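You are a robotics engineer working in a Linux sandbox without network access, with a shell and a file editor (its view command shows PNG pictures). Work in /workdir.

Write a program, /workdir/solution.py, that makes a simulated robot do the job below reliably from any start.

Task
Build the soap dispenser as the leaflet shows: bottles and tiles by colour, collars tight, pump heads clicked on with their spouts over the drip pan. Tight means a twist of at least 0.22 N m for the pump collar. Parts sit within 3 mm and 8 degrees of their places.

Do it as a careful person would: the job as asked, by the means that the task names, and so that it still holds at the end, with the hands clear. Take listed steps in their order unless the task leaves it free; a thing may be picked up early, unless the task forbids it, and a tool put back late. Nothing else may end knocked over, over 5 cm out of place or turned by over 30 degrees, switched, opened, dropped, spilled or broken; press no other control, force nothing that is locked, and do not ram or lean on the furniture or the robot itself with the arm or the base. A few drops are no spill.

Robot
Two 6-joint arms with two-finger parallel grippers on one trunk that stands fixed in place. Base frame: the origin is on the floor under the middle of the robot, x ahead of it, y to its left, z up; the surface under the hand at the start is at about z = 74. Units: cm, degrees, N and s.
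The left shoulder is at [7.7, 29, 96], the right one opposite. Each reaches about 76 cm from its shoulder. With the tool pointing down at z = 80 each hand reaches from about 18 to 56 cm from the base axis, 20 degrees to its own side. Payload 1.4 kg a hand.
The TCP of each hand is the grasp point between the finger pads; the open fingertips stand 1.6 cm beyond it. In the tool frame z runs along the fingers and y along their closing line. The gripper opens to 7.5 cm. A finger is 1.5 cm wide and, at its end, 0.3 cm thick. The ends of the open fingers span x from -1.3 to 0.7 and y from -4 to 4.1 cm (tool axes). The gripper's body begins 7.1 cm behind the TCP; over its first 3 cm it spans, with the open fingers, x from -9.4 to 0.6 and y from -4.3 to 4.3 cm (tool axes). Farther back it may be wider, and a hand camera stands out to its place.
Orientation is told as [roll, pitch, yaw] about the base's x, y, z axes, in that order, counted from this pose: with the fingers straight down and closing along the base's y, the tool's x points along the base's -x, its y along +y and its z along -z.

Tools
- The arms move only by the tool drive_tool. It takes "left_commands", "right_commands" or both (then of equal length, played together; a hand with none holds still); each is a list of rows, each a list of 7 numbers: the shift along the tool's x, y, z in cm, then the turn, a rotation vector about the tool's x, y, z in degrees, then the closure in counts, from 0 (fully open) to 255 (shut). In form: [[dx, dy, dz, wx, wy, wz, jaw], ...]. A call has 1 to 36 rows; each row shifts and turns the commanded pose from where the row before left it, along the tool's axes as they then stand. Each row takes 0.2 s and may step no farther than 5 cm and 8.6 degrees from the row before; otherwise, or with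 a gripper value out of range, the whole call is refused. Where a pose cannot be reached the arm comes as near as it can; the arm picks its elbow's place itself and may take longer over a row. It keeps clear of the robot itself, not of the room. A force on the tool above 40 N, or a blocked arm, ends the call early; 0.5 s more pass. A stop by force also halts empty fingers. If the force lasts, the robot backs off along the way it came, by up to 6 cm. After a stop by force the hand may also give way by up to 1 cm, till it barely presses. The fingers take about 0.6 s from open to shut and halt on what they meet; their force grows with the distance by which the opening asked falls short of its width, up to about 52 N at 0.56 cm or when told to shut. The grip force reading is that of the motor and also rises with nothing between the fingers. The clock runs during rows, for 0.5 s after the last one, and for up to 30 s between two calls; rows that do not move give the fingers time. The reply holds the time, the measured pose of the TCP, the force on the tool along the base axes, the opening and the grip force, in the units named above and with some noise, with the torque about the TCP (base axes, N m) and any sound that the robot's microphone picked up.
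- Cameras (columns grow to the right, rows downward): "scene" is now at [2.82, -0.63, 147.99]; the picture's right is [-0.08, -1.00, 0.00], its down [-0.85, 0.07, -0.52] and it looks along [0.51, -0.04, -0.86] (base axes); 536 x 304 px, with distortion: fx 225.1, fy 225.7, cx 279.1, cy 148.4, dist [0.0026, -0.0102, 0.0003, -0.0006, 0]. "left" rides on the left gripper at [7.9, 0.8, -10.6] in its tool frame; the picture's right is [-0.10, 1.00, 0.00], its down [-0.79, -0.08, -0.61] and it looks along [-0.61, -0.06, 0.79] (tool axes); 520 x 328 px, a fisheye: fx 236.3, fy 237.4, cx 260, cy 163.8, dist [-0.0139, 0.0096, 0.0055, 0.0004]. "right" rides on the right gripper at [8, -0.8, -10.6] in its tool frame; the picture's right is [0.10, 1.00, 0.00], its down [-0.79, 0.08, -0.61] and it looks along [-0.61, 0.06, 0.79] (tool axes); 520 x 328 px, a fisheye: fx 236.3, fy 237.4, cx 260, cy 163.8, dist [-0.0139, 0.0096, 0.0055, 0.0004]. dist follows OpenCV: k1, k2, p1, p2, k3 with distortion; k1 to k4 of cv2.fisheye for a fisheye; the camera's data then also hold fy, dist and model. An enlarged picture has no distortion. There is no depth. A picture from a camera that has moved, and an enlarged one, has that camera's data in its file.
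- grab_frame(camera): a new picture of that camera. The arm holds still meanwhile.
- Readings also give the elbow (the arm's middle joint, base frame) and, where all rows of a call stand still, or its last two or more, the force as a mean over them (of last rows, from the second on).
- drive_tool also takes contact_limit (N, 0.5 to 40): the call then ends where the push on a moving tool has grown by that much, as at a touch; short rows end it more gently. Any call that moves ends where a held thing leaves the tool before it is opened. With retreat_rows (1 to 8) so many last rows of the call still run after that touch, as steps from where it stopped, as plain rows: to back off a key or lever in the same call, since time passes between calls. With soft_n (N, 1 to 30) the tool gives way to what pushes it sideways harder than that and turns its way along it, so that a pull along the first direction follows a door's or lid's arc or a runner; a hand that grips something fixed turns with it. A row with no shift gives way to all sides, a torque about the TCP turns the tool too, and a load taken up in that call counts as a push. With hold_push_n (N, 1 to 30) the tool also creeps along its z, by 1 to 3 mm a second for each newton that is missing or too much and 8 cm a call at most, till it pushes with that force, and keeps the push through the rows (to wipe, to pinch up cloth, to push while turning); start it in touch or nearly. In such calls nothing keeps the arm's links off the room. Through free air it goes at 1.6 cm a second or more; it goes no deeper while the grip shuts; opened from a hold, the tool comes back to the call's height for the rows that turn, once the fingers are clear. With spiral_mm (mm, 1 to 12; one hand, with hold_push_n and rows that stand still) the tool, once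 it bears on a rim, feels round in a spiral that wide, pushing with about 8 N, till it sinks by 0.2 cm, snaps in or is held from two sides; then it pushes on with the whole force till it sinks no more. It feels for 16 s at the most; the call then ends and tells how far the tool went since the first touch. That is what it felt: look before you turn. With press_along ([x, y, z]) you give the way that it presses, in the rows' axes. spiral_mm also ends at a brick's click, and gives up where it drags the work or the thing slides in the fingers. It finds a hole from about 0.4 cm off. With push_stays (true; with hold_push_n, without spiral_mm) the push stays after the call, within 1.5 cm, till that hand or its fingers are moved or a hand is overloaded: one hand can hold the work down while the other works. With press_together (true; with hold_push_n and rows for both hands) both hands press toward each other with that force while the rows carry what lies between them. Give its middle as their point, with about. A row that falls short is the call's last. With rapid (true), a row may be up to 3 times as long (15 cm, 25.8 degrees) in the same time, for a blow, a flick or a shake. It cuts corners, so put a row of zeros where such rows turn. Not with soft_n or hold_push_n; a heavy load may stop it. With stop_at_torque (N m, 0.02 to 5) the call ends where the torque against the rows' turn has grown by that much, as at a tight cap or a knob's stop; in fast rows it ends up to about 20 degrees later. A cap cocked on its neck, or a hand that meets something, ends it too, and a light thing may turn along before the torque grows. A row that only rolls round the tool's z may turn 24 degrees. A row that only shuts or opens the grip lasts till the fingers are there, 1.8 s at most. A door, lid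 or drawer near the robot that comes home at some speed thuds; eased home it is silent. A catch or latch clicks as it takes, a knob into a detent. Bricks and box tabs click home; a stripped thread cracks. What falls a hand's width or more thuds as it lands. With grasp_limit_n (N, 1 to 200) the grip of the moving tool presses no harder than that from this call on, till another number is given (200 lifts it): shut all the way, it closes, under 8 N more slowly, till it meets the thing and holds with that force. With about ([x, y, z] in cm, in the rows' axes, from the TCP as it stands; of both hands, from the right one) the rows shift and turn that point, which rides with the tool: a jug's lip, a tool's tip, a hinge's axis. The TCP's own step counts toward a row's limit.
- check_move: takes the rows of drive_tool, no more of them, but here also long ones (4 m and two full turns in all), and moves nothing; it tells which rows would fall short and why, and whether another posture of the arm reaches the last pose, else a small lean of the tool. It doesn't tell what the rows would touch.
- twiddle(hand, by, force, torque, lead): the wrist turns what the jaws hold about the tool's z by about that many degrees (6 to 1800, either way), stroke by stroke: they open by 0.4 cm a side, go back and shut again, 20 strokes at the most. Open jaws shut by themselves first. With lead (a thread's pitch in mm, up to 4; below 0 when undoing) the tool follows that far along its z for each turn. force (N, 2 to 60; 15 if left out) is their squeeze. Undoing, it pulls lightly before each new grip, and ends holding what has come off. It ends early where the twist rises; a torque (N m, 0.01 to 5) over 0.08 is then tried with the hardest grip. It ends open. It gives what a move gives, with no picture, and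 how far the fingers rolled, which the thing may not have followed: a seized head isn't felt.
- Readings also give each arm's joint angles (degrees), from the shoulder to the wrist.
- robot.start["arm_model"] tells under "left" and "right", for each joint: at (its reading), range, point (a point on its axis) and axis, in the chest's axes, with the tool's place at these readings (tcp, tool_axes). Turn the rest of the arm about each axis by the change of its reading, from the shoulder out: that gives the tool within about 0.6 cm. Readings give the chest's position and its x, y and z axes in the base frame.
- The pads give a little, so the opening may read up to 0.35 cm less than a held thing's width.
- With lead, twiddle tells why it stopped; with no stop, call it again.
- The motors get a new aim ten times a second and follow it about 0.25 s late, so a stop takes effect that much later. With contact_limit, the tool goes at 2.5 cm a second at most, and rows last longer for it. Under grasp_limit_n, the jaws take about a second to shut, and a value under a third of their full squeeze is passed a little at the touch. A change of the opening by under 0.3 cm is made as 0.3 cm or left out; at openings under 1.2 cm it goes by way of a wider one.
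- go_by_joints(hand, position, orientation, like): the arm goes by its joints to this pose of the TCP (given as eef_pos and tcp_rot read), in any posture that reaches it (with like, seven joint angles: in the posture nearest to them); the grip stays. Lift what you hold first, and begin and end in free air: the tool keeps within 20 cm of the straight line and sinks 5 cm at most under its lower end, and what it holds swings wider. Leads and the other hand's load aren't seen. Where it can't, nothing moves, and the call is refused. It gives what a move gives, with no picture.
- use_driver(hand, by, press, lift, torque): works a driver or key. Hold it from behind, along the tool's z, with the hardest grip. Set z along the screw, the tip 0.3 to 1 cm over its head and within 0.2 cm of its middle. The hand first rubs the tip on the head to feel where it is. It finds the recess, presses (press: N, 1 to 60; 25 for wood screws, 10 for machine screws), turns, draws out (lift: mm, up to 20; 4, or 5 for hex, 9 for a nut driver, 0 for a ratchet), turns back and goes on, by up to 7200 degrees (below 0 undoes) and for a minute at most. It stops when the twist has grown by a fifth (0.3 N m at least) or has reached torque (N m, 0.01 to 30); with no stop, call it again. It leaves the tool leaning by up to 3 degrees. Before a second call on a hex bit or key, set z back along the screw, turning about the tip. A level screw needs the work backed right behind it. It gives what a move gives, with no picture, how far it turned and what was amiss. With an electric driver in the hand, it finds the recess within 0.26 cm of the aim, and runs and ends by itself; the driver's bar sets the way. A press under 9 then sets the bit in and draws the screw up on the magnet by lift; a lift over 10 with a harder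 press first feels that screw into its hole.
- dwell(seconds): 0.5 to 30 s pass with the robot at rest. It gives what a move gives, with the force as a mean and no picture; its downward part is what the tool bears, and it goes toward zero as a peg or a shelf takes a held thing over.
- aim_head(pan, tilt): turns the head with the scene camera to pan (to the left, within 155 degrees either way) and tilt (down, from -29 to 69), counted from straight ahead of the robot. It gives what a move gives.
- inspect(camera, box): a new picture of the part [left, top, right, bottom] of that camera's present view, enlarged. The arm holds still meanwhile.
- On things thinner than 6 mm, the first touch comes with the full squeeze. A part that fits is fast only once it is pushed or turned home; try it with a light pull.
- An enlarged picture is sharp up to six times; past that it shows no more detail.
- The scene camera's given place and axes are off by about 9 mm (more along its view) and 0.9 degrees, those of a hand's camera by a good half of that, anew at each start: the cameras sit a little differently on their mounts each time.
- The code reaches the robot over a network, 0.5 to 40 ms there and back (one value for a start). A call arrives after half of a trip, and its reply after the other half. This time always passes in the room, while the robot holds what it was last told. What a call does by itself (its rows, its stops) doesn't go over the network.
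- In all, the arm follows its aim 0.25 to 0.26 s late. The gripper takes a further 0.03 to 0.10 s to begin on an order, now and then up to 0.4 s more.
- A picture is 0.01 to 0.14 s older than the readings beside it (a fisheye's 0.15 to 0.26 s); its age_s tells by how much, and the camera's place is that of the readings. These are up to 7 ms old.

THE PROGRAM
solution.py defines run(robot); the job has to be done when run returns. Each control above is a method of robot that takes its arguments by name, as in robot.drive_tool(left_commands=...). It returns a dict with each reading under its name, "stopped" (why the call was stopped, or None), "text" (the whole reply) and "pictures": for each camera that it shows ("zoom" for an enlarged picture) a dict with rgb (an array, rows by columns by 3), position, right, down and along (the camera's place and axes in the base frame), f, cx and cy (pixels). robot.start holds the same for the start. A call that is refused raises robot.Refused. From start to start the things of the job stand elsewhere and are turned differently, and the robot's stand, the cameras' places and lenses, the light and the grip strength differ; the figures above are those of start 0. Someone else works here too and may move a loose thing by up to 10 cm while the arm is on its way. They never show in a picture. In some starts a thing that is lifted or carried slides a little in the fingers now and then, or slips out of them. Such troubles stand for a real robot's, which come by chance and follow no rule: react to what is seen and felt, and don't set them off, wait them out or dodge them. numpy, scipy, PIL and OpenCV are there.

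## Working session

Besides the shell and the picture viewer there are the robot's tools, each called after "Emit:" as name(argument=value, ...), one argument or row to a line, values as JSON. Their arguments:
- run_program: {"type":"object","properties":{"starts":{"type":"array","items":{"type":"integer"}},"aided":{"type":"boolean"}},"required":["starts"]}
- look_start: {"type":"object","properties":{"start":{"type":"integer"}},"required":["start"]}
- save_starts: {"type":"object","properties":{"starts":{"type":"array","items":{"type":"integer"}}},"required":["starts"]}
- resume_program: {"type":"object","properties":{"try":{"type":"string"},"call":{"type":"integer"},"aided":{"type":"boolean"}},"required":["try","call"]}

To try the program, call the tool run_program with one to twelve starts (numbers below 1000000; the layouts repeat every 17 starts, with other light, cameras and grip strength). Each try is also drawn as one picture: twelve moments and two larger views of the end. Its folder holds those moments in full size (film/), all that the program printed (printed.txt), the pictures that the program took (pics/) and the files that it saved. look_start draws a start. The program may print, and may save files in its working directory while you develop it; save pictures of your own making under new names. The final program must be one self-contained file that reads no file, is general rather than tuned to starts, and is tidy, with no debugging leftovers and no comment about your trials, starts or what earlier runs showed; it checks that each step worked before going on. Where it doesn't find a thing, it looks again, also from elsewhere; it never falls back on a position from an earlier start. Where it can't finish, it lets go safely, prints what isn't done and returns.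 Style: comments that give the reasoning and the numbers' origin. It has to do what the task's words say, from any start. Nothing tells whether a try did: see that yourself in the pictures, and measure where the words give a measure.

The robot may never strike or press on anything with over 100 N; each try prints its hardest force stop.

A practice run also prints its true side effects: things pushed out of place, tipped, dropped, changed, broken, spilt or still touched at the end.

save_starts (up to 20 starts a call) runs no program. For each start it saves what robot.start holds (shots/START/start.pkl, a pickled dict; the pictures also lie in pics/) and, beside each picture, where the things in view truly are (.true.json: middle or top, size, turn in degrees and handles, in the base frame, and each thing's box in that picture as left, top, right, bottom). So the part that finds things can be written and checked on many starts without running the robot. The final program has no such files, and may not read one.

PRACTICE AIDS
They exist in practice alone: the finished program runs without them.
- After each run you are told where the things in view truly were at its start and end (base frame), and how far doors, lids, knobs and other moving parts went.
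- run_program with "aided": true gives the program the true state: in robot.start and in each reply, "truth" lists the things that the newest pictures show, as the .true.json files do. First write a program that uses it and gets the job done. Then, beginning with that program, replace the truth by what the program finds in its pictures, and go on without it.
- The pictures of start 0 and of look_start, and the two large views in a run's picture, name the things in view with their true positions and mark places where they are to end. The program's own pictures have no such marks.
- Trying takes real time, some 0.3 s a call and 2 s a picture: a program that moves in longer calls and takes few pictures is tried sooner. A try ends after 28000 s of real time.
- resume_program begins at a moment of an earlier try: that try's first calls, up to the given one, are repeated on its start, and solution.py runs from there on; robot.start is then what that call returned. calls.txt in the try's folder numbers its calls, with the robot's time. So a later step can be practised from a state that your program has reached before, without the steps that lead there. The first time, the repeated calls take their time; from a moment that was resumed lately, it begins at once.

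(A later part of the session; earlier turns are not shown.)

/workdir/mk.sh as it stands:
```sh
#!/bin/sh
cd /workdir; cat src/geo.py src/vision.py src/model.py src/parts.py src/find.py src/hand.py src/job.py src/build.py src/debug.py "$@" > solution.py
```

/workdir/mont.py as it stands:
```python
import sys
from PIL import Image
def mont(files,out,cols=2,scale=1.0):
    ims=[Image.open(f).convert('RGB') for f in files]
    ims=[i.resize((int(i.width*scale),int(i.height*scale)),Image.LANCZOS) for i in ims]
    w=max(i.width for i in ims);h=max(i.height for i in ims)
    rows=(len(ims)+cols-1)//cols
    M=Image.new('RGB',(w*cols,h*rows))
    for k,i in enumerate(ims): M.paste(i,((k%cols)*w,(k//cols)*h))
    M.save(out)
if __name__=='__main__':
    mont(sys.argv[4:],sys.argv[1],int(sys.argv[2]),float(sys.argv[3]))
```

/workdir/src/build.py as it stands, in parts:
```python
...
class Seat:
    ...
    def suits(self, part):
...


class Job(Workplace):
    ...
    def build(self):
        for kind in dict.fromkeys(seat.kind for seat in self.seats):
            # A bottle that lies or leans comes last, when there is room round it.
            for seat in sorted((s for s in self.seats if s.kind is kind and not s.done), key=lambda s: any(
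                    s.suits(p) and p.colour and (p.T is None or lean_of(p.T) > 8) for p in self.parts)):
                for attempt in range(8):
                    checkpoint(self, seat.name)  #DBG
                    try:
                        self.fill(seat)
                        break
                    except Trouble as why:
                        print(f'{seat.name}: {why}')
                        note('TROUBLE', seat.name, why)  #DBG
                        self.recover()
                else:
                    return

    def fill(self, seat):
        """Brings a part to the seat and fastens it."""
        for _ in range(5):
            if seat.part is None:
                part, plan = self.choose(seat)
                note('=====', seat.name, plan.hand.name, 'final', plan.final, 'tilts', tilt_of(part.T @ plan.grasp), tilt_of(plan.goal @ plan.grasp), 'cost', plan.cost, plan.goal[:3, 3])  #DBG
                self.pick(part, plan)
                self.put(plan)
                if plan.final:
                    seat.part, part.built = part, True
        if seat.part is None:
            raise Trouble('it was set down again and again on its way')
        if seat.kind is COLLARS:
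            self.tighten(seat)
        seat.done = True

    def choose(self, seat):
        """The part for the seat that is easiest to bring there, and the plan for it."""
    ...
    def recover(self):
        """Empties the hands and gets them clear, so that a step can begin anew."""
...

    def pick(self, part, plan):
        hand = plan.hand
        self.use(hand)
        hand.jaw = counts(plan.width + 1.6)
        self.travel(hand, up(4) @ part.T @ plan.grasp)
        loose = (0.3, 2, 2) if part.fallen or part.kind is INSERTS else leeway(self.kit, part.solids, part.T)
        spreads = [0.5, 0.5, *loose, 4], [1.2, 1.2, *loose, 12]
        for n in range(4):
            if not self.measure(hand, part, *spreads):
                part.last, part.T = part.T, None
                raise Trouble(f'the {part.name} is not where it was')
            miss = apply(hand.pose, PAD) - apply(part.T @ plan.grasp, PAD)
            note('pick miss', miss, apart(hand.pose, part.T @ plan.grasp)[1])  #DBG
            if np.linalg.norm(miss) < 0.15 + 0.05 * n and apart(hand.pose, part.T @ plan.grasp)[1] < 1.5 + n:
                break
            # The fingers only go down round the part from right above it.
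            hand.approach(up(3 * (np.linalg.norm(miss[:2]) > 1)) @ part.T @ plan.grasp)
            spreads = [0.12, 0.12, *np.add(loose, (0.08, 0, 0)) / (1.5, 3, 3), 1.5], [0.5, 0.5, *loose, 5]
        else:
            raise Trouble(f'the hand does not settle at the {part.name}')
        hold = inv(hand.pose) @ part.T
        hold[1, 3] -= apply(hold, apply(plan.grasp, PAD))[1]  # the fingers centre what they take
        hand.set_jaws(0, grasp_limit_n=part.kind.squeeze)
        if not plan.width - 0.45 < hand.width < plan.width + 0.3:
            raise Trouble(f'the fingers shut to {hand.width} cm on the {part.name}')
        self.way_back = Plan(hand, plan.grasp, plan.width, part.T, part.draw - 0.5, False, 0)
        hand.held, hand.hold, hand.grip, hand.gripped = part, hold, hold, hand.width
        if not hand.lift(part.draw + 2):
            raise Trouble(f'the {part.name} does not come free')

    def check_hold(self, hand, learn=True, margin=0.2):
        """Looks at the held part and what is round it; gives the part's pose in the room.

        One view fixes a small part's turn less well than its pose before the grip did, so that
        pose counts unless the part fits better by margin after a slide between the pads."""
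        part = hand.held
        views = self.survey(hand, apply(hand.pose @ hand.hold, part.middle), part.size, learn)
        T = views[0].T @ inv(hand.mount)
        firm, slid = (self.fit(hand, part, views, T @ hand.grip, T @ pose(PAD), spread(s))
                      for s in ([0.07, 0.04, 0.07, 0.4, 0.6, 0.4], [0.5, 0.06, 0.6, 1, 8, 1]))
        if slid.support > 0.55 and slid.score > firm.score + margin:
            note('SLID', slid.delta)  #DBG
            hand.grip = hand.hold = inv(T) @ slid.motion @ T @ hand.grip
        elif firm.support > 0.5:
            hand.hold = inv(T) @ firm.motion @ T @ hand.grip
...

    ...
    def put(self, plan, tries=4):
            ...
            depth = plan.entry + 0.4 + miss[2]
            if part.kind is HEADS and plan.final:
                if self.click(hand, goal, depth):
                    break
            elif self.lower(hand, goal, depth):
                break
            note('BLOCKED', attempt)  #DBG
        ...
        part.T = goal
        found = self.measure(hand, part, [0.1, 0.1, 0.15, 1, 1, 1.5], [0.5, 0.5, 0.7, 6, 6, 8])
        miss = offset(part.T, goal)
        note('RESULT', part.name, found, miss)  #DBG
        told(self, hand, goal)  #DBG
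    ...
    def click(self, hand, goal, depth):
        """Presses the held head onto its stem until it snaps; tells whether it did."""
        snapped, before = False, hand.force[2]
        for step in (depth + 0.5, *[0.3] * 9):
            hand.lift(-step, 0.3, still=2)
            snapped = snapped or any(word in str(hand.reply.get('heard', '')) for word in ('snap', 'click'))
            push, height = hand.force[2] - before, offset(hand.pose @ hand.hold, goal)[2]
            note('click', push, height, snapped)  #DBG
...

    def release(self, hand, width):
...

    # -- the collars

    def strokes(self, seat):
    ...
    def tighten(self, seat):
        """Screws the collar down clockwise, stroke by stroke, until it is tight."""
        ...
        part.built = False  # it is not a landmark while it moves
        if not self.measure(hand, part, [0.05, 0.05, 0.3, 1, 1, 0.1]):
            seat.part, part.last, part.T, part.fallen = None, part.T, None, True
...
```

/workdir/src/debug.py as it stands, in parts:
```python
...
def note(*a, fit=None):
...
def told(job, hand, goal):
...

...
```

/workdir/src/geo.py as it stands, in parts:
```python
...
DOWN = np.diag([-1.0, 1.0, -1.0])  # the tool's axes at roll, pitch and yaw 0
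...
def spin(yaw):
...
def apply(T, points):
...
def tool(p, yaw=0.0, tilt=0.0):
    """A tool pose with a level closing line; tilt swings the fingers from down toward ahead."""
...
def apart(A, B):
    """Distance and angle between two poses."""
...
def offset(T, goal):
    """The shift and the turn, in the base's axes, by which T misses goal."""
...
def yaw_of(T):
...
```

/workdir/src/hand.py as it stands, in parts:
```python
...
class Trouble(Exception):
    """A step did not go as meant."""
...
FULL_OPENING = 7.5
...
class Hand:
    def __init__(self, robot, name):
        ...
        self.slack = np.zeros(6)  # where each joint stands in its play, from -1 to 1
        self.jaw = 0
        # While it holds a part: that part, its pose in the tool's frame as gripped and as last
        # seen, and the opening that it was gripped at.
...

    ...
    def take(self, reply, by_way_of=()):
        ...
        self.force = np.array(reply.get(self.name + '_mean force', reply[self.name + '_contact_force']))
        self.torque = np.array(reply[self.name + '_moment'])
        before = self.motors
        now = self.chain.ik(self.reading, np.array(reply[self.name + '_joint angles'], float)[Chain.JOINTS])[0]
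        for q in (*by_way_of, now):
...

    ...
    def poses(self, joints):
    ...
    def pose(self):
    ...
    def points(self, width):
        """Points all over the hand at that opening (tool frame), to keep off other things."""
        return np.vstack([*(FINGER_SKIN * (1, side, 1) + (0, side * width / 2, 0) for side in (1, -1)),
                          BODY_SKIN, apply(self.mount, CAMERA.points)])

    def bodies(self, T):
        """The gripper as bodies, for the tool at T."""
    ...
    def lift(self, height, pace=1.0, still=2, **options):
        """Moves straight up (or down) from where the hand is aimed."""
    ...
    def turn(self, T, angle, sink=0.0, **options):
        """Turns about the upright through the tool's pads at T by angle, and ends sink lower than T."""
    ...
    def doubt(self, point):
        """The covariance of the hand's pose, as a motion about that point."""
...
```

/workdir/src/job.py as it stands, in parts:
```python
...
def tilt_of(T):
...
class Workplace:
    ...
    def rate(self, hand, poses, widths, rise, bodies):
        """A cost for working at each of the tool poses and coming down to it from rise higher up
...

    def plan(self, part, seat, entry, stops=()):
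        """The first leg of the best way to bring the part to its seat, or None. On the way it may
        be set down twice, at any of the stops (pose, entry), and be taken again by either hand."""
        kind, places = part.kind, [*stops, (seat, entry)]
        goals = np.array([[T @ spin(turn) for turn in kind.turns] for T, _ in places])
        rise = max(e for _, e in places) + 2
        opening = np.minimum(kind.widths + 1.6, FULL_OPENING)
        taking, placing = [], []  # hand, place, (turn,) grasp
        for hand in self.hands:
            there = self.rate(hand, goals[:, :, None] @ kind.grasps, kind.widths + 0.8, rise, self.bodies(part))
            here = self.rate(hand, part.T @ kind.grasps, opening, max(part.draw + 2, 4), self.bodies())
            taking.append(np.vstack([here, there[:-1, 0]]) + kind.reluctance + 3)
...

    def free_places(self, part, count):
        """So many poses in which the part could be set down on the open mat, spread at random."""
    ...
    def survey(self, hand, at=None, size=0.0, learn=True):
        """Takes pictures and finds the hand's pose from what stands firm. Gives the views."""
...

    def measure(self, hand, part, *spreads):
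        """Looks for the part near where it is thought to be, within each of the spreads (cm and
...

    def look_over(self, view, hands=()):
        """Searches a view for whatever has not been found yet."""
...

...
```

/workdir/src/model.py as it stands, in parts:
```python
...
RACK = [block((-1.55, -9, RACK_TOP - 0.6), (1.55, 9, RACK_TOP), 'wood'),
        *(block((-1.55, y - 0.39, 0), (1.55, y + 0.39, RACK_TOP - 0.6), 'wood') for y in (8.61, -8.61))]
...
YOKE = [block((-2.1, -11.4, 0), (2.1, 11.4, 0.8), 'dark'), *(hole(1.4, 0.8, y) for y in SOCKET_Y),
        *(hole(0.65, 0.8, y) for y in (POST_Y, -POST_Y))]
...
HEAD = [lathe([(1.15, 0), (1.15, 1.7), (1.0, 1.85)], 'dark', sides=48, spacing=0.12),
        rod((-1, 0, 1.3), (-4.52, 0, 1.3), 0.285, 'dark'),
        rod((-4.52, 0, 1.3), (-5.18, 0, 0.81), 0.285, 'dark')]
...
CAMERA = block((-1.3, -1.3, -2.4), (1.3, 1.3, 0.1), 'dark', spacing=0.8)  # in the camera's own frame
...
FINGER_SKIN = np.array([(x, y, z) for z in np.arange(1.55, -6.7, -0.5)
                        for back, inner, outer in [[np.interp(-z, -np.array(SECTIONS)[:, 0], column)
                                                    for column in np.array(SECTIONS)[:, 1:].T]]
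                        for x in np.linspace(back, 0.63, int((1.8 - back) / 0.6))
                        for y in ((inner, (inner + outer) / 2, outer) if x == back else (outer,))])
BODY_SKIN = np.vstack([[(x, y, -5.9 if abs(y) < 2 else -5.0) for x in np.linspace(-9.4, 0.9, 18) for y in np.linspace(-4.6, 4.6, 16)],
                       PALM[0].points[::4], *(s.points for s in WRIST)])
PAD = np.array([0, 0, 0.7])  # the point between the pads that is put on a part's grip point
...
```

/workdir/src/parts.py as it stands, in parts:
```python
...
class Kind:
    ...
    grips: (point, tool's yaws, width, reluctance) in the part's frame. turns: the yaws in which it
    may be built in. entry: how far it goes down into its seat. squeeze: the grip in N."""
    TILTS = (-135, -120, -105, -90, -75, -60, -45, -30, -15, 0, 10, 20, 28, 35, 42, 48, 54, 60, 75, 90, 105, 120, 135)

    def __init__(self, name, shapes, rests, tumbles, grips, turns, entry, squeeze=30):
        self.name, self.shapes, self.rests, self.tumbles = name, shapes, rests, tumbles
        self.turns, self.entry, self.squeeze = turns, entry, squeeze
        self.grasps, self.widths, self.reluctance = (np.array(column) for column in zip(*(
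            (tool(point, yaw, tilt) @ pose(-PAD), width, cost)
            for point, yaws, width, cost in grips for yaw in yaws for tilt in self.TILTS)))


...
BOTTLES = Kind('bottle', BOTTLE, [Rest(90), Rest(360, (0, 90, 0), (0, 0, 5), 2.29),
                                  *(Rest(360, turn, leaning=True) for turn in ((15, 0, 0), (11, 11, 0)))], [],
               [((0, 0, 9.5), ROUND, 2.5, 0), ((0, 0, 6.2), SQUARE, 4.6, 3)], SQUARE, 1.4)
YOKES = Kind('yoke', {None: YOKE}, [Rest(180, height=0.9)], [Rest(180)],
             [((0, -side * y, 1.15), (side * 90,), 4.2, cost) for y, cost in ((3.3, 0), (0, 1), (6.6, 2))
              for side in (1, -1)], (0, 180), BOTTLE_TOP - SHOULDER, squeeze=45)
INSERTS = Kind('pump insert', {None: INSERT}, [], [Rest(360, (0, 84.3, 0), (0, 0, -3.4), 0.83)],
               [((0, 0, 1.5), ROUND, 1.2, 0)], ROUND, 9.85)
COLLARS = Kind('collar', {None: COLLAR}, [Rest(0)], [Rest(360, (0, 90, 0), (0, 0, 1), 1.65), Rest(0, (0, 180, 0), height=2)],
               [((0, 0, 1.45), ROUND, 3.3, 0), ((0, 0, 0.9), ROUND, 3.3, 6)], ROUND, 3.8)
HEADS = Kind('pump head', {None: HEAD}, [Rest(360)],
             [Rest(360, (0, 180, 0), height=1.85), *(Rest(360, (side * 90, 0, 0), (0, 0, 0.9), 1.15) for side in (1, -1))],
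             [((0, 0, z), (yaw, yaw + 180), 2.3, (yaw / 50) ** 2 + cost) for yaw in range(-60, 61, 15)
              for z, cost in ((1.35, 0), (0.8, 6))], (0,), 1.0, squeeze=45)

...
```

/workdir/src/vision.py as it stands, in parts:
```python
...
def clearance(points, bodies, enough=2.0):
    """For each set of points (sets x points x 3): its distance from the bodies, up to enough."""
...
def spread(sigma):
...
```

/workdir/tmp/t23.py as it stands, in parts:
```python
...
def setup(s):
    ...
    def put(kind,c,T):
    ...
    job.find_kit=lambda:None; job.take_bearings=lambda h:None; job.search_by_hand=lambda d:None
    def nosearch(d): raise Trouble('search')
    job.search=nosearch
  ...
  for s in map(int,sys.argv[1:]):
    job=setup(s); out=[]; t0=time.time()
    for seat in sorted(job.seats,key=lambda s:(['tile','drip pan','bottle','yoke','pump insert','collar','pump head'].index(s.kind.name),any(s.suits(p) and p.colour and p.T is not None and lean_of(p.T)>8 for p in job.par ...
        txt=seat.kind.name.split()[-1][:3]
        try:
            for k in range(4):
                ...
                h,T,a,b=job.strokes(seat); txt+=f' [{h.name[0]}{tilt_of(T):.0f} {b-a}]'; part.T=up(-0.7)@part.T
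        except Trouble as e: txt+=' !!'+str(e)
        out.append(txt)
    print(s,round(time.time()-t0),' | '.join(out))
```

```bash
cd /workdir && sed -n '/CHECKPOINT 644/,/CHECKPOINT 734/p' runs/018_start2/say.txt | grep -vE "guess|   >|travel|place_head" | sed "s/ \+/ /g" | cut -c1-190
```

```text
918 CHECKPOINT 644 green pump head cpu 113.95 
918 ===== green pump head left final True tilts 21.04 20.0 cost 7.01 [48.12 6.22 89.1 ] 
933 locate left [-0.13 -0.04 -0.18 0.08 0.14 -0.11] sd [0.19 0.21 0.18] [0.03 0.04 0.06] 0.77 308 [f331]
933 fit pump head [-0.14 -0.11 -0.01 1.16 1.78 0.08] [0.06 0.14 0.13 2.96 2.02 2.11] sup 0.68 score 0.3 86 [f332]
933 pick miss [-0.36 0.13 4.03] 1.66 
936 locate left [-0.05 -0.05 -0.04 -0.02 -0.03 -0.02] sd [0.13 0.14 0.12] [0.03 0.04 0.06] 0.77 278 [f333]
936 fit pump head [-0.09 0.05 0.07 -0.3 -0.63 0.43] [0.02 0.06 0.05 1.92 0.85 1.14] sup 0.48 score 0.26 79 [f334]
936 fit pump head [-0.09 0.06 0.08 -0.37 -0.66 0.55] [0.03 0.1 0.08 2.68 1.56 2.11] sup 0.53 score 0.29 83 [f335]
936 TROUBLE green pump head the pump head is not where it was 
939 CHECKPOINT 653 green pump head cpu 118.02 
946 FOUND pump head [ 28.63 -12.29 74.87] 4.5 2.34 
946 ===== green pump head left final True tilts 18.2 20.0 cost 7.23 [48.12 6.22 89.1 ] 
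960 locate left [-0.06 -0.04 -0.17 0.05 0.07 0.01] sd [0.19 0.2 0.18] [0.03 0.04 0.06] 0.79 311 [f338]
960 fit pump head [-0.23 -0.13 -0. -0.05 0.67 -1.32] [0.05 0.12 0.13 3.06 1.91 1.89] sup 0.67 score 0.27 97 [f339]
960 pick miss [-0.03 0.29 4.09] 1.31 
962 locate left [-0.02 -0.02 -0.04 0.01 -0.05 0.01] sd [0.13 0.15 0.12] [0.03 0.04 0.06] 0.74 267 [f340]
962 fit pump head [-0.04 0.03 -0.04 -0.48 -2.01 -0.16] [0.01 0.06 0.05 1.97 0.88 1.15] sup 0.55 score 0.28 80 [f341]
962 fit pump head [-0.04 0.01 -0.06 -1.57 -2.55 0.57] [0.02 0.09 0.07 3.13 1.52 1.98] sup 0.58 score 0.3 81 [f342]
962 pick miss [-0.03 0.03 0.05] 3.26 
964 locate left [-0.02 -0.03 -0.02 -0.01 -0.07 -0.04] sd [0.13 0.15 0.12] [0.04 0.04 0.06] 0.72 252 [f343]
964 fit pump head [-0.03 0.01 -0.01 0.29 -0.51 0.4 ] [0.02 0.06 0.04 1.99 0.82 1.16] sup 0.51 score 0.3 75 [f344]
964 fit pump head [-0.03 -0.02 -0.03 0.18 -1.28 1.59] [0.02 0.1 0.07 2.82 1.56 2.28] sup 0.51 score 0.31 76 [f345]
964 TROUBLE green pump head the pump head is not where it was 
967 CHECKPOINT 672 green pump head cpu 125.89 
974 FOUND pump head [ 28.67 -12.3 74.89] 2.78 0.28 
974 ===== green pump head left final True tilts 20.28 20.0 cost 6.89 [48.12 6.22 89.1 ] 
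988 locate left [-0.11 -0.06 -0.13 0. 0.1 -0.04] sd [0.19 0.21 0.18] [0.03 0.04 0.05] 0.81 314 [f348]
988 fit pump head [-0.17 -0.22 -0.06 -0.21 1.79 -0.49] [0.05 0.13 0.13 3.11 1.83 1.87] sup 0.69 score 0.32 83 [f349]
988 pick miss [-0.07 0.2 4.24] 1.66 
990 locate left [ 0.02 -0.01 -0.03 0.01 -0.12 0.09] sd [0.13 0.15 0.13] [0.04 0.04 0.05] 0.76 269 [f350]
990 fit pump head [-0.1 0.06 0.08 -0.18 -0.96 0.44] [0.02 0.06 0.04 1.99 0.83 1.19] sup 0.57 score 0.3 84 [f351]
990 pick miss [ 0.16 -0.01 0.04] 0.7 
997 locate left [0.04 0.16 0.04 0.03 0.1 0.32] sd [0.18 0.18 0.18] [0.02 0.02 0.03] 0.72 942 [f352]
997 fit pump head [ 0.04 0. -0.01 -0.03 -0.11 0.01] [0.03 0.01 0.04 0.39 0.58 0.4 ] sup 0.55 score 0.39 63 [f353]
997 fit pump head [ 0.06 -0. -0.02 -0.23 -2.69 0.23] [0.04 0.02 0.06 0.88 2.24 0.94] sup 0.56 score 0.42 66 [f354]
1000 locate left [-0.1 -0.13 0. -0.14 0.08 -0.17] sd [0.11 0.11 0.11] [0.01 0.02 0.02] 0.69 905 [f355]
1000 fit pump head [ 0.04 -0. -0. 0.01 -0.05 0.01] [0.03 0.01 0.04 0.38 0.53 0.36] sup 0.51 score 0.36 63 [f356]
1000 fit pump head [ 0.07 -0. -0.04 -0.06 -0.62 0.08] [0.04 0.02 0.07 0.87 2.13 0.93] sup 0.51 score 0.38 61 [f357]
1000 align [-0.14 -0.12 0.07 0.07 0.45 -0.08] 
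1002 locate left [ 0. 0.01 -0.03 0.03 -0.01 0.02] sd [0.06 0.06 0.06] [0.01 0.02 0.02] 0.71 937 [f358]
1002 fit pump head [ 0.03 0. 0.01 0.01 -0.08 0.01] [0.03 0.01 0.04 0.37 0.53 0.35] sup 0.53 score 0.36 67 [f359]
1002 fit pump head [ 0.05 -0. 0.02 -0.13 -3.81 0.38] [0.03 0.02 0.06 0.84 1.76 0.89] sup 0.54 score 0.4 66 [f360]
1002 align [0.03 0. 0.11 0.14 0.02 0.06] 
1002 TRUTH [('pump head', [45.4, 7.0, 91.6], -100.0, 1), ('pump head', [31.5, -24.1, 75.8], -105.0, 0)] 
1005 click 11.19 0.18 False 
1006 click 12.58 0.13 False 
1007 click 11.68 -0.2 True 
1011 locate left [ 0.03 -0.03 0.03 -0.14 -0.01 -0.03] sd [0.17 0.16 0.17] [0.01 0.02 0.02] 0.71 992 [f361]
1011 fit pump head [ 0.01 -0.02 0.02 0.07 -0.37 -0.42] [0.02 0.06 0.06 0.92 0.74 1.27] sup 0.75 score 0.5 82 [f362]
1011 RESULT pump head True [ 0.01 -0.04 0.04 0.07 -0.37 -0.42] 
1011 TRUTH [('pump collar', [47.6, 6.6, 86.6], 56.0, 0), ('pump head', [45.4, 7.0, 90.2], -100.0, 1)] 
1011 CHECKPOINT 707 pink pump head cpu 135.65 
1011 ===== pink pump head left final True tilts 35.0 35.0 cost 7.27 [48.08 -0.38 89.1 ] 
1018 locate left [ 0.08 0.01 -0.12 0.04 -0.14 0. ] sd [0.21 0.2 0.24] [0.04 0.04 0.03] 0.77 203 [f363]
1018 fit pump head [ 0.03 -0.11 -0.02 0. 0.02 0.78] [0.03 0.05 0.04 0.3 0.29 0.4 ] sup 0.78 score 0.38 97 [f364]
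1018 pick miss [-0.03 0.15 4.13] 1.05 
1020 locate left [ 0.05 0.05 -0.09 0.1 -0.04 0.04] sd [0.14 0.13 0.16] [0.03 0.04 0.03] 0.89 191 [f365]
1020 fit pump head [ 0. 0.03 0.03 -0. -0.02 -0.22] [0.04 0.06 0.03 0.13 0.13 0.46] sup 0.57 score 0.29 87 [f366]
1020 pick miss [-0.05 0.08 -0.11] 0.6 
1028 locate left [ 0.02 0.09 0.06 0.12 -0.06 0.28] sd [0.18 0.19 0.21] [0.03 0.02 0.02] 0.71 495 [f367]
1028 fit pump head [ 0.05 -0.02 -0.06 -0.28 -0. -0.37] [0.03 0.01 0.04 0.34 0.28 0.32] sup 0.95 score 0.62 111 [f368]
1028 fit pump head [ 0.05 -0.01 -0.07 -0.44 -0.1 -0.63] [0.05 0.02 0.07 0.58 0.51 0.62] sup 0.95 score 0.69 111 [f369]
1030 locate left [-0.1 -0.1 0.04 -0.01 -0. -0.1 ] sd [0.11 0.11 0.12] [0.02 0.02 0.02] 0.69 537 [f370]
1030 fit pump head [ 0.05 -0.02 -0.06 -0.28 -0. -0.36] [0.03 0.01 0.04 0.34 0.28 0.32] sup 0.95 score 0.59 109 [f371]
1030 fit pump head [ 0.06 -0.01 -0.08 -0.45 -0.07 -0.56] [0.05 0.02 0.07 0.59 0.51 0.64] sup 0.95 score 0.65 108 [f372]
1030 align [-0.11 -0.13 0.06 -0.01 -0.01 0.03] 
1032 locate left [ 0. -0.01 0.04 -0.02 -0.06 0.01] sd [0.05 0.05 0.05] [0.02 0.01 0.02] 0.71 544 [f373]
1032 fit pump head [ 0.05 -0.02 -0.06 -0.29 -0.01 -0.37] [0.03 0.01 0.04 0.34 0.28 0.32] sup 0.95 score 0.61 109 [f374]
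1032 fit pump head [ 0.06 -0. -0.07 -0.51 -0.06 -0.57] [0.05 0.02 0.07 0.58 0.52 0.64] sup 0.97 score 0.67 108 [f375]
1032 align [-0.01 -0.04 0.09 -0.18 -0.08 0.2 ] 
1032 TRUTH [('pump head', [45.5, -0.1, 91.5], -90.0, 1), ('pump head', [45.4, 7.0, 90.2], -100.0, 1)] 
1035 click 9.33 0.32 False 
1036 click 10.34 0.12 False 
1038 click 12.13 -0.1 True 
1042 locate left [-0.06 -0.03 0.08 0.14 -0.13 -0.06] sd [0.16 0.17 0.19] [0.02 0.02 0.02] 0.7 561 [f376]
1042 fit pump head [-0.05 -0.07 0.09 -0.18 -0.59 -0.5 ] [0.05 0.04 0.05 0.88 0.65 0.61] sup 0.8 score 0.53 91 [f377]
1042 RESULT pump head True [-0.04 -0.09 0.11 -0.18 -0.59 -0.5 ] 
1042 TRUTH [('pump collar', [47.6, 0.0, 86.6], -96.0, 0), ('pump head', [45.4, -0.1, 90.1], -90.0, 2)] 
1042 CHECKPOINT 734 orange pump head cpu 139.6 
```

```bash
cd /workdir && python3 mont.py tmp/m.jpg 2 0.75 runs/018_start2/f{332,335,353,356,362,368}.jpg
```

```text
(no output)
```

View /workdir/tmp/m.jpg

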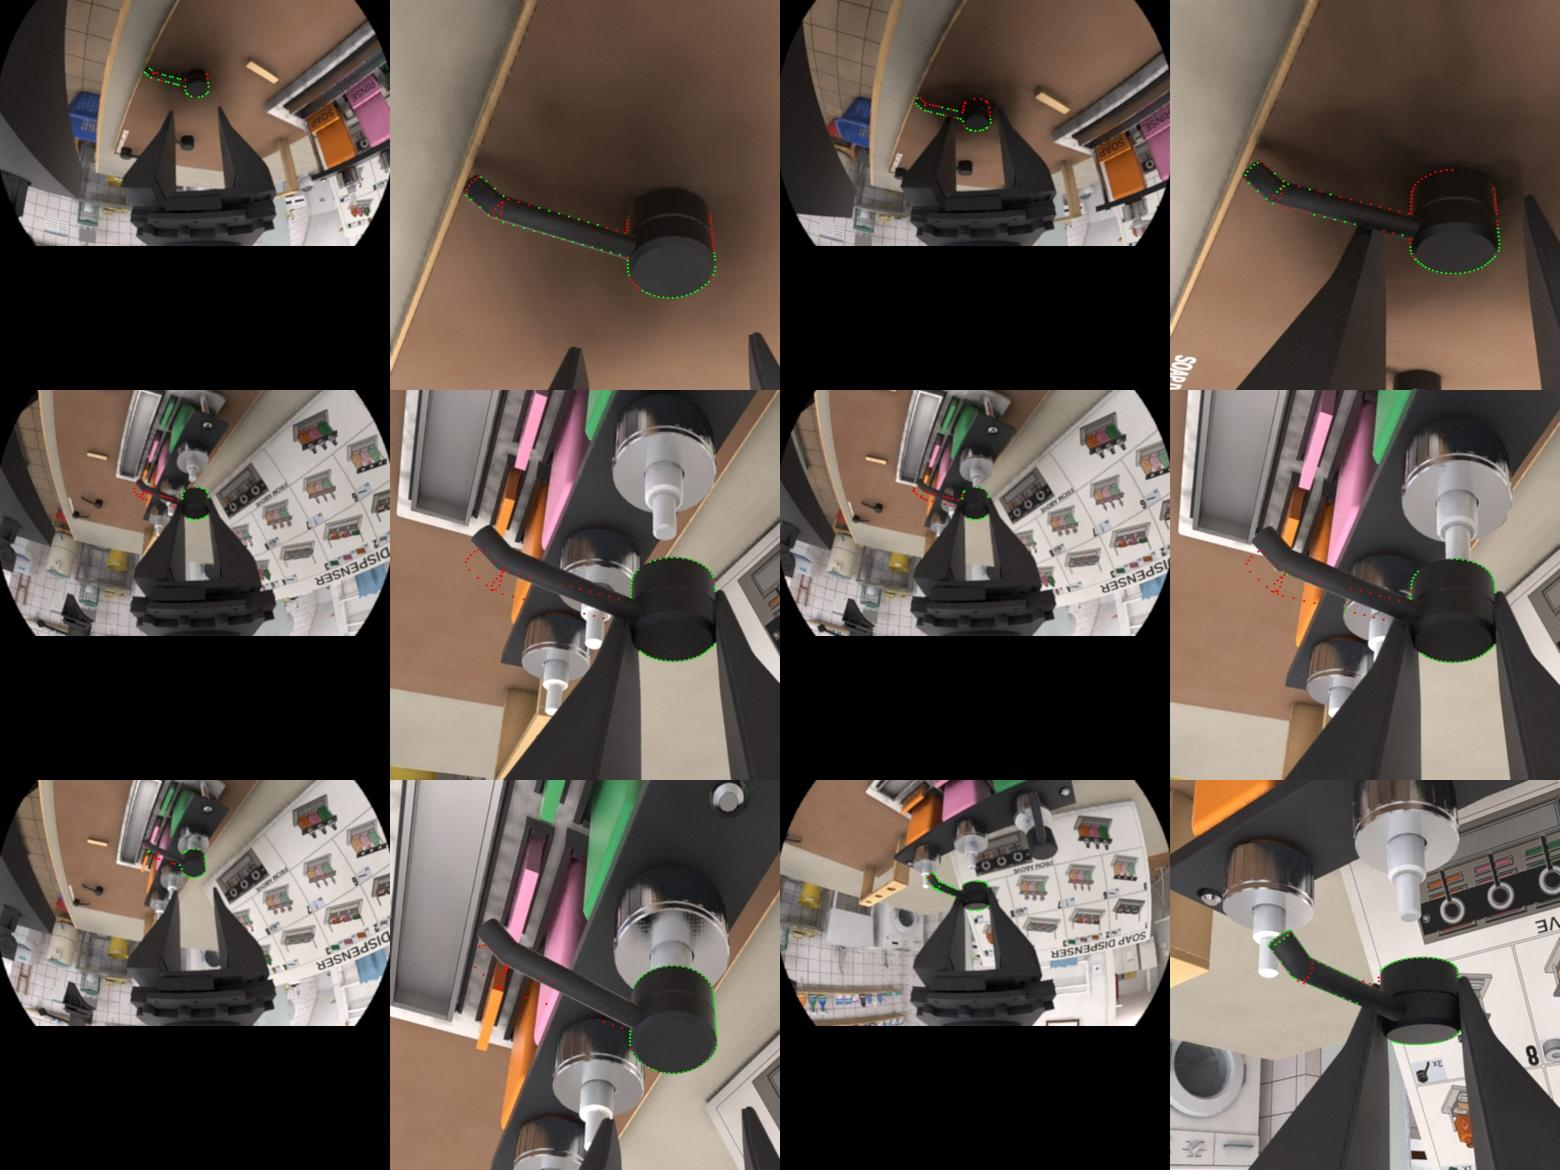

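```bash
cd /workdir && cat > tmp/t24.py <<'EOF'
__name__='x'; exec(open('tmp/t23.py').read())
job=setup(0)
for seat in job.seats:
    if seat.kind in (COLLARS,HEADS): continue
    p=[p for p in job.parts if seat.suits(p)][0]; p.T=seat.T; p.built=True
for p in job.parts:
    if p.kind is COLLARS:
        for h in job.hands:
            for name,B in (('all',job.bodies()),('norack',[b for b in job.bodies() if b[0] is not RACK]),('noyoke',[b for b in job.bodies() if b[0] is not YOKE]),('none',[p.body])):
                P=p.T@COLLARS.grasps
                c=job.rate(h,P,4.9,4,B); k=c.argmin()
                print(p.T[:3,3],h.name,name,np.isfinite(c).sum(),c.min().round(1),tilt_of(P[k]).round(),round(yaw_of(P[k]@pose(R=DOWN))))
EOF
python3 tmp/t24.py
```

```text
[ 52.1 -19.9  74.9] left all 0 inf 135.0 -74
[ 52.1 -19.9  74.9] left norack 0 inf 135.0 -74
[ 52.1 -19.9  74.9] left noyoke 0 inf 135.0 -74
[ 52.1 -19.9  74.9] left none 26 1.9 48.0 -44
[ 52.1 -19.9  74.9] right all 0 inf 135.0 -74
[ 52.1 -19.9  74.9] right norack 22 0.6 0.0 -74
[ 52.1 -19.9  74.9] right noyoke 2 4.9 54.0 1
[ 52.1 -19.9  74.9] right none 229 0.1 0.0 -29
[ 47.7 -29.3  74.9] left all 0 inf 135.0 156
[ 47.7 -29.3  74.9] left norack 0 inf 135.0 156
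[ 47.7 -29.3  74.9] left noyoke 0 inf 135.0 156
[ 47.7 -29.3  74.9] left none 2 6.3 60.0 -54
[ 47.7 -29.3  74.9] right all 54 0.8 0.0 -84
[ 47.7 -29.3  74.9] right norack 100 0.6 0.0 -84
[ 47.7 -29.3  74.9] right noyoke 54 0.8 0.0 -84
[ 47.7 -29.3  74.9] right none 241 0.1 0.0 21
[ 43.6 -42.9  74.9] left all 0 inf 135.0 -85
[ 43.6 -42.9  74.9] left norack 0 inf 135.0 -85
[ 43.6 -42.9  74.9] left noyoke 0 inf 135.0 -85
[ 43.6 -42.9  74.9] left none 0 inf 135.0 -85
[ 43.6 -42.9  74.9] right all 100 0.6 0.0 -85
[ 43.6 -42.9  74.9] right norack 106 0.6 0.0 -85
[ 43.6 -42.9  74.9] right noyoke 100 0.6 0.0 -85
[ 43.6 -42.9  74.9] right none 236 0.1 0.0 50
```

```bash
cd /workdir && python3 - <<'EOF'
import re
p=open('src/parts.py').read()
p=p.replace('''    may be built in. entry: how far it goes down into its seat. squeeze: the grip in N."""''','''    may be built in. entry: how far it goes down into its seat. squeeze: the grip in N. spare: its
    solids that the shutting fingers must not brush."""''')
p=p.replace("entry, squeeze=30):","entry, squeeze=30, spare=()):")
p=p.replace('''        self.grasps, self.widths, self.reluctance = (np.array(column) for column in zip(*(
            (tool(point, yaw, tilt) @ pose(-PAD), width, cost)
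            for point, yaws, width, cost in grips for yaw in yaws for tilt in self.TILTS)))
''','''        grasps = [(tool(point, yaw, tilt) @ pose(-PAD), width, cost)
                  for point, yaws, width, cost in grips for yaw in yaws for tilt in self.TILTS]
        if spare:
            grasps = [(T, width, cost) for T, width, cost in grasps
                      if clearance(apply(T, finger_skin(width))[None], [(spare, np.eye(4))])[0] > 0.2]
        self.grasps, self.widths, self.reluctance = map(np.array, zip(*grasps))
''')
p=p.replace("for yaw in range(-60, 61, 15)","for yaw in range(-40, 41, 10)").replace("(0,), 1.0, squeeze=45)","(0,), 1.0, squeeze=45, spare=HEAD[1:])")
open('src/parts.py','w').write(p)
m=open('src/model.py').read()
m=m.rstrip('\n')+'''


def finger_skin(opening):
    return np.vstack([FINGER_SKIN * (1, side, 1) + (0, side * opening / 2, 0) for side in (1, -1)])
'''
open('src/model.py','w').write(m)
h=open('src/hand.py').read()
h=h.replace('''        return np.vstack([*(FINGER_SKIN * (1, side, 1) + (0, side * width / 2, 0) for side in (1, -1)),
                          BODY_SKIN, apply(self.mount, CAMERA.points)])''','''        return np.vstack([finger_skin(width), BODY_SKIN, apply(self.mount, CAMERA.points)])''')
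open('src/hand.py','w').write(h)
EOF
cat > tmp/t24.py <<'EOF'
__name__='x'; exec(open('tmp/t23.py').read())
G=HEADS.grasps
import collections
D=collections.defaultdict(list)
for T,c in zip(G,HEADS.reluctance):
    if abs(apply(T,PAD)[2]-1.35)<0.01 and tilt_of(T)<62: D[round(math.degrees(math.atan2(-T[0,1],T[1,1])))].append(round(float(tilt_of(T)*np.sign(np.cross(T[:3,1],[0,0,1])@T[:3,2]))))
for k in sorted(D): print(k,D[k])
job=setup(0)
for p in job.parts:
    if p.kind is COLLARS:
        h=job.hands[1]; P=p.T@COLLARS.grasps
        c=job.rate(h,P,4.9,4,job.bodies()); k=c.argmin()
        print(p.T[:3,3],h.name,np.isfinite(c).sum(),c.min().round(1),tilt_of(P[k]).round(),round(yaw_of(P[k]@pose(R=DOWN))))
print(job.hands[0].chain.range)
EOF
python3 tmp/t24.py; grep -c . runs/018_start2/calls.txt; grep -o "('[a-z_ ]*'" runs/018_start2/say.txt | sort | uniq -c;  grep -o "'heard', '[^']*'" runs/018_start2/say.txt | sort | uniq -c
```

```text
-170 [-60, -30, -15, 0, 10, 20, 28, 35, 42, 48, 54, 60]
-160 [-60, -15, 0, 10, 20, 28, 35, 42, 48, 54, 60]
-150 [10, 20, 28, 35, 42, 48, 60]
-40 [-30, -15, 0, 10, 20, 28, 35, 42, 48, 54]
-30 [-60, -45, -30, -15, 0, 10, 20, 28, 35, 42, 48, 54, 60]
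-20 [-60, -45, -30, -15, 0, 10, 20, 28, 35, 42, 48, 54, 60]
-10 [-60, -45, -30, -15, 0, 10, 20, 28, 35, 42, 48, 54, 60]
0 [-60, -45, -30, -15, 0, 10, 20, 28, 35, 42, 48, 54, 60]
10 [-60, -45, -30, -15, 0, 10, 20, 28, 35, 42, 48, 54, 60]
20 [-60, -45, -30, -15, 0, 10, 20, 28, 35, 42, 48, 54, 60]
30 [-60, -45, -30, -15, 0, 10, 20, 28, 35, 42, 48, 54, 60]
40 [-30, -15, 0, 10, 20, 28, 35, 42, 48, 54]
150 [10, 20, 28, 35, 42, 48, 60]
160 [-60, -15, 0, 10, 20, 28, 35, 42, 48, 54, 60]
170 [-60, -30, -15, 0, 10, 20, 28, 35, 42, 48, 54, 60]
180 [-60, -45, -30, -15, 0, 10, 20, 28, 35, 42, 48, 54, 60]
[ 52.1 -19.9  74.9] right 2 4.9 54.0 1
[ 47.7 -29.3  74.9] right 53 0.8 0.0 -84
[ 43.6 -42.9  74.9] right 100 0.6 0.0 -85
[[-148.  173.]
 [ -88.  118.]
 [   2.  175.]
 [ -88.   88.]
 [   2.  178.]
 [-118.  118.]]
824
      5 ('black yoke'
      5 ('green name tile'
      4 ('green refill bottle'
      3 ('heard'
      5 ('orange name tile'
      4 ('orange refill bottle'
      6 ('pink name tile'
      6 ('pink refill bottle'
     15 ('pump collar'
     10 ('pump head'
     14 ('pump insert'
      2 ('steel drip pan'
      3 'heard', 'snap'
```

```bash
cd /workdir && python3 - <<'EOF'
j=open('src/job.py').read()
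old=j[j.index("    def measure("):j.index("    def look_over(")]
new='''    def measure(self, hand, part, near, far):
        """Looks for the part where it is thought to be, and tells whether it is there. near is
        the likely error (cm and degrees); a place within far has to fit clearly better."""
        middle = apply(part.T, part.middle)
        views = self.survey(hand, middle, part.size)
        fits = [self.fit(hand, part, views, part.T, pose(middle), spread(sigma) + hand.doubt(middle))
                for sigma in (near, far)]
        fit = fits[int(fits[1].score > fits[0].score + 0.08)]
        found = fit.support > 0.42 and fit.count >= 15  # its own shadow can hide half of a dark part's rim
        if found:
            part.T = fit.motion @ part.T
        return found

'''
j=j.replace(old,new)
old=j[j.index("    def plan("):j.index("        kind, places = part.kind")]
j=j.replace(old,'''    def rate_grasps(self, hand, part, T, bodies):
        """The cost of each of the part's grasps, were it to lie at T among those bodies."""
        kind = part.kind
        return self.rate(hand, T @ kind.grasps, np.minimum(kind.widths + 1.6, FULL_OPENING),
                         max(part.draw + 2, 4), bodies + [(part.solids, T)])

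'''+old)
j=j.replace("        opening = np.minimum(kind.widths + 1.6, FULL_OPENING)\n","")
j=j.replace("here = self.rate(hand, part.T @ kind.grasps, opening, max(part.draw + 2, 4), self.bodies())","here = self.rate_grasps(hand, part, part.T, self.bodies(part))")
open('src/job.py','w').write(j)

h=open('src/hand.py').read()
h=h.replace("        self.jaw = 0\n","        self.jaw, self.heard = 0, ''\n")
h=h.replace("        self.torque = np.array(reply[self.name + '_moment'])\n","        self.torque = np.array(reply[self.name + '_moment'])\n        self.heard += str(reply.get('heard', ''))\n")
open('src/hand.py','w').write(h)

b=open('src/build.py').read()
b=b.replace('''        for kind in dict.fromkeys(seat.kind for seat in self.seats):
''','''        for kind in dict.fromkeys(seat.kind for seat in self.seats if not seat.done):
            if kind is BOTTLES:
                self.make_room()
''')
b=b.replace('''    def fill(self, seat):
''','''    def make_room(self):
        """Moves those small parts into the open that the rising dispenser would shut in."""
        coming = [(s.kind.shapes[s.colour if s.kind is BOTTLES else None], s.T) for s in self.seats
                  if s.kind in (BOTTLES, YOKES, INSERTS, COLLARS)]

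        def effort(part, T):
            return min((self.rate_grasps(hand, part, T, self.bodies(part) + coming) + part.kind.reluctance).min()
                       for hand in self.hands)

        for part in self.parts:
            if part.kind in (COLLARS, HEADS) and part.T is not None and effort(part, part.T) > 8:
                plans = [self.plan(part, *place) for place in self.free_places(part, 30) if effort(part, place[0]) < 3]
                note('ROOM', part.name, part.T[:3, 3], effort(part, part.T), [p and round(p.cost) for p in plans])  #DBG
                if any(plans):
                    plan = min(filter(None, plans), key=lambda plan: plan.cost)
                    plan.final = False
                    try:
                        self.pick(part, plan)
                        self.put(plan)
                    except Trouble as why:
                        print(f'{part.name}: {why}')
                        self.recover()

    def fill(self, seat):
''')
b=b.replace('''            self.tighten(seat)
        seat.done''','''            self.tighten(seat)
        if seat.kind is HEADS:
            self.straighten(seat)
        seat.done''')
b=b.replace('''    def pick(self, part, plan):
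        hand = plan.hand
''','''    def pick(self, part, plan):
        self.grip(part, plan)
        if not plan.hand.lift(part.draw + 2):
            raise Trouble(f'the {part.name} does not come free')

    def grip(self, part, plan):
        hand = plan.hand
''')
b=b.replace('''hold, hold, hand.width
        if not hand.lift(part.draw + 2):
            raise Trouble(f'the {part.name} does not come free')
''','''hold, hold, hand.width
''')
b=b.replace('''        firm, slid = (self.fit(hand, part, views, T @ hand.grip, T @ pose(PAD), spread(s))
                      for s in ([0.07, 0.04, 0.07, 0.4, 0.6, 0.4], [0.5, 0.06, 0.6, 1, 8, 1]))
        if slid.support > 0.55 and''','''        roll = np.r_[0, 0, 0, hand.grip[:3, 2]]  # what is round can also roll between the pads
        firm, slid = (self.fit(hand, part, views, T @ hand.grip, T @ pose(PAD), spread(s) + np.outer(roll, roll) * a ** 2)
                      for s, a in (([0.07, 0.04, 0.07, 0.4, 0.6, 0.4], 1), ([0.5, 0.06, 0.6, 1, 8, 1], 6)))
        if slid.support > 0.5 and''')
b=b.replace("        elif firm.support > 0.5:","        elif firm.support > 0.42:")
b=b.replace('''        found = self.measure(hand, part, [0.1, 0.1, 0.15, 1, 1, 1.5], [0.5, 0.5, 0.7, 6, 6, 8])
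        miss = offset(part.T, goal)
''','''        if part.kind is HEADS and plan.final:
            return
        found = self.measure(hand, part, [0.1, 0.1, 0.15, 1, 1, 1.5], [0.5, 0.5, 0.7, 6, 6, 8])
        miss = offset(part.T, goal)
''')
b=b.replace("        snapped, before = False, hand.force[2]\n","        hand.heard, before = '', hand.force[2]\n")
b=b.replace("            snapped = snapped or any(word in str(hand.reply.get('heard', '')) for word in ('snap', 'click'))\n","            snapped = 'snap' in hand.heard or 'click' in hand.heard\n")
b=b.replace("self.measure(hand, part, [0.05, 0.05, 0.3, 1, 1, 0.1])","self.measure(hand, part, [0.05, 0.05, 0.3, 1, 1, 0.1], [0.2, 0.2, 0.6, 5, 5, 0.1])")
b=b.replace('''    # -- the collars
''','''    def straighten(self, seat):
        """Sees that the head's spout points over the pan, and turns it there if it does not."""
        part = seat.part
        hand = min(self.hands, key=lambda hand: apart(hand.pose, seat.T)[0])
        for _ in range(4):
            part.built = False  # it is not a landmark while it is in doubt
            found = self.measure(hand, part, [0.05, 0.05, 0.1, 0.7, 0.7, 3], [0.1, 0.1, 0.5, 2, 2, 12])
            miss = offset(part.T, seat.T)
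            note('RESULT head', found, miss)  #DBG
            told(self, hand, seat.T)  #DBG
            if not found or miss[2] > 0.5:
                seat.part, part.last, part.T, part.fallen = None, part.T, part.T if found else None, True
                raise Trouble('it has not clicked on')
            if abs(miss[5]) < 4:
                break
            part.T = seat.T @ spin(miss[5]) @ pose((0, 0, 0))
            plan = self.plan(part, seat.T, 0)
            if plan is None:
                break
            hand = plan.hand
            self.grip(part, plan)
            hand.turn(hand.poses(hand.aimed), -offset(part.T, seat.T)[5], still=3, stop_at_torque=0.3)
            self.release(hand, plan.width)
        part.T, part.built = seat.T, True
        if abs(miss[5]) > 7:
            raise Trouble('its spout does not point over the pan')

    # -- the collars
''')
open('src/build.py','w').write(b)
t=open('tmp/t23.py').read()
t=t.replace("    job=setup(s); out=[]; t0=time.time()\n","""    job=setup(s); out=[]; t0=time.time()
    def pick(part,plan): out.append(f'ROOM {part.name} {part.T[:3,3]} {plan.cost:.0f} tilt {tilt_of(part.T@plan.grasp):.0f}'); part.T=plan.goal
    job.pick=pick; job.put=lambda plan:None; job.make_room(); out.append(f'{time.time()-t0:.0f}s')
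""").replace("    def nosearch(d): raise Trouble('search')","    def nosearch(d): pass")
t=t.replace("        except Trouble as e: txt+=' !!'+str(e)","        except Trouble as e: txt+=' !!'+str(e)[:8]").replace("print(s,round","print(s,flush=True,end=' '); print(round")
open('tmp/t23.py','w').write(t)
EOF
sed -i 's/ @ spin(miss\[5\]) @ pose((0, 0, 0))/ @ spin(miss[5])/' src/build.py
(python3 tmp/t23.py 0 3 4 5 6 7 8 9 > tmp/o1.txt 2>&1 &  python3 tmp/t23.py 10 11 13 15 16 > tmp/o2.txt 2>&1; wait; cat tmp/o1.txt tmp/o2.txt)
```

```text
0 105 ROOM collar [ 52.1 -19.9  74.9] 11 tilt 54 | 87s | til l28/28:5 | til l28/28:5 | til l35/35:7 | pan l10/10:6 | bot l35/35:6 | bot l35/35:6 | bot l42/42:7 | yok r28/28:4 | ins r42/42:8 | ins r35/35:7 | ins r28/28:6 | col r35/35:6(4s) [l42 120] | col r28/28:6 [r35 120] | col r20/20:5 [r28 120] | hea l28/28:7 | hea r28/28:7 | hea !!it is no
3 36 4s | til l28/28:5 | til l28/28:5 | til l35/35:6 | pan l20/20:6 | bot l28/28:5 | bot l35/35:6 | bot l42/42:7 | yok l54/54:10 | ins r54/54:9 | ins r48/48:9 | ins r42/42:8 | col l48/48:8(3s) [l42 110] | col r42/42:7 [l42 80] | col r35/35:6 [r42 110] | hea l35/35:7 | hea r0/0:13(16s) r42/42:8 | hea !!it is no
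4 23 4s | til l28/28:5 | til l28/28:5 | til l35/35:7 | pan l10/10:6 | bot l28/28:5 | bot l35/35:6 | bot l42/42:7 | yok r28/28:4 | ins r42/42:8 | ins r35/35:7 | ins r28/28:6 | col r35/35:6(4s) [l42 120] | col r28/28:6 [r35 120] | col r20/20:5 [r28 120] | hea l28/28:6 | hea r28/28:7 | hea !!it is no
5 24 4s | til l28/28:5 | til l20/20:5 | til l28/28:5 | pan l0/0:5 | bot l20/20:4 | bot l28/28:5 | bot l35/35:6 | yok l35/35:5 | ins r48/48:9 | ins r35/35:7 | ins r28/28:7 | col r35/35:7(4s) [l35 120] | col r28/28:6 [l35 100] | col r42/42:7 [r35 120] | hea l28/28:7 | hea r28/28:8 | hea !!it is no
6 40 3s | til l28/28:5 | til l28/28:5 | til l28/28:5 | pan l0/0:5 | bot l20/20:4 | bot l28/28:5 | bot l35/35:6 | yok l35/35:5 | ins r48/48:9 | ins r35/35:7 | ins r28/28:7 | col r35/35:7(4s) [l35 120] | col r28/28:6 [l35 100] | col r20/20:5 [r35 120] | hea l28/28:7 | hea r0/0:11(17s) l28/28:6 | hea !!it is no
7 19 3s | til l28/28:5 | til l35/35:6 | til l48/48:8 | pan l20/20:8 | bot l35/35:6 | bot l42/42:6 | bot l48/48:8 | yok r54/54:10 | ins r48/48:9 | ins r42/42:8 | ins r35/35:7 | col r42/42:7(3s) [l48 100] | col r35/35:6 [r42 100] | col r28/28:6 [r42 110] | hea r42/42:8 | hea r35/35:7 | hea !!it is no
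8 22 4s | til l28/28:5 | til l35/35:7 | til r35/35:6 | pan l20/20:6 | bot l28/28:5 | bot r35/35:6 | bot l48/48:8 | yok r15/15:4 | ins r35/35:7 | ins r28/28:6 | ins r28/28:6 | col r28/28:6(4s) [r28 100] | col r20/20:5 [r28 120] | col r20/20:5 [r20 120] | hea r28/28:7 | hea r20/20:8 | hea !!it is no
9 28 5s | til l28/28:7 | til l20/20:5 | til l28/28:8 | pan r35/35:8 | bot l0/0:3 | bot l10/10:4 | bot l20/20:4 | yok l10/10:4 | ins r42/42:8 | ins r35/35:7 | ins r28/28:6 | col l20/20:5(5s) [l10 120] | col r28/28:6(3s) [l20 120] | col r20/20:5 [r28 120] | hea l10/10:5 | hea r28/28:6 | hea !!it is no
10 46 3s | til r48/48:17 | til l10/10:7 | til r20/20:13 | pan !!no hand  | bot l20/20:4 | bot r20/20:4 | bot l35/35:6 | yok r10/10:3 | ins r20/20:6 | ins r20/20:6 | ins r20/20:6 | col r10/10:4(5s) [r10 120] | col r0/0:4(3s) [r10 120] | col r0/0:4 [r0 120] | hea r10/10:6 | hea r15/15:12(15s) r10/10:5 | hea !!it is no
11 71 3s | til l0/0:12 | til l20/20:10 | til r20/20:13 | pan l20/20:11 | bot l20/20:4 | bot r20/20:4 | bot l35/35:6 | yok r10/10:3 | ins r20/20:6 | ins r20/20:6 | ins r20/20:6 | col r10/10:4(5s) [r10 120] | col r0/0:4 [r10 120] | col r0/0:4 [r0 120] | hea r30/30:13(30s) r10/10:5 | hea r30/30:14(14s) r20/20:6 | hea !!it is no
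13 35 4s | til l28/28:5 | til l28/28:5 | til l35/35:6 | pan l20/20:6 | bot l42/42:6 | bot l35/35:6 | bot l42/42:7 | yok l54/54:10 | ins r54/54:9 | ins r48/48:9 | ins r42/42:8 | col l42/42:7(3s) [l42 110] | col r42/42:7 [l42 80] | col r35/35:6 [r42 110] | hea l35/35:7 | hea r0/0:13(16s) r42/42:8 | hea !!it is no
15 39 4s | til l28/28:6 | til l28/28:5 | til l35/35:7 | pan l10/10:6 | bot l28/28:5 | bot r35/35:6 | bot l42/42:7 | yok r28/28:4 | ins r42/42:8 | ins r35/35:7 | ins r28/28:6 | col r35/35:6(4s) [l42 120] | col r28/28:6 [r35 120] | col r20/20:5 [r28 120] | hea l35/35:7 | hea r0/0:13(16s) r28/28:6 | hea !!it is no
16 39 4s | til l28/28:6 | til l20/20:5 | til l28/28:5 | pan l0/0:5 | bot l42/42:6 | bot l28/28:5 | bot l35/35:6 | yok l54/54:8 | ins r60/60:10 | ins r54/54:9 | ins r42/42:8 | col l28/28:6(4s) [l42 110] | col r42/42:7 [l42 100] | col r35/35:6 [r48 100] | hea l42/42:8 | hea l0/0:12(18s) l35/35:7 | hea !!it is no
```

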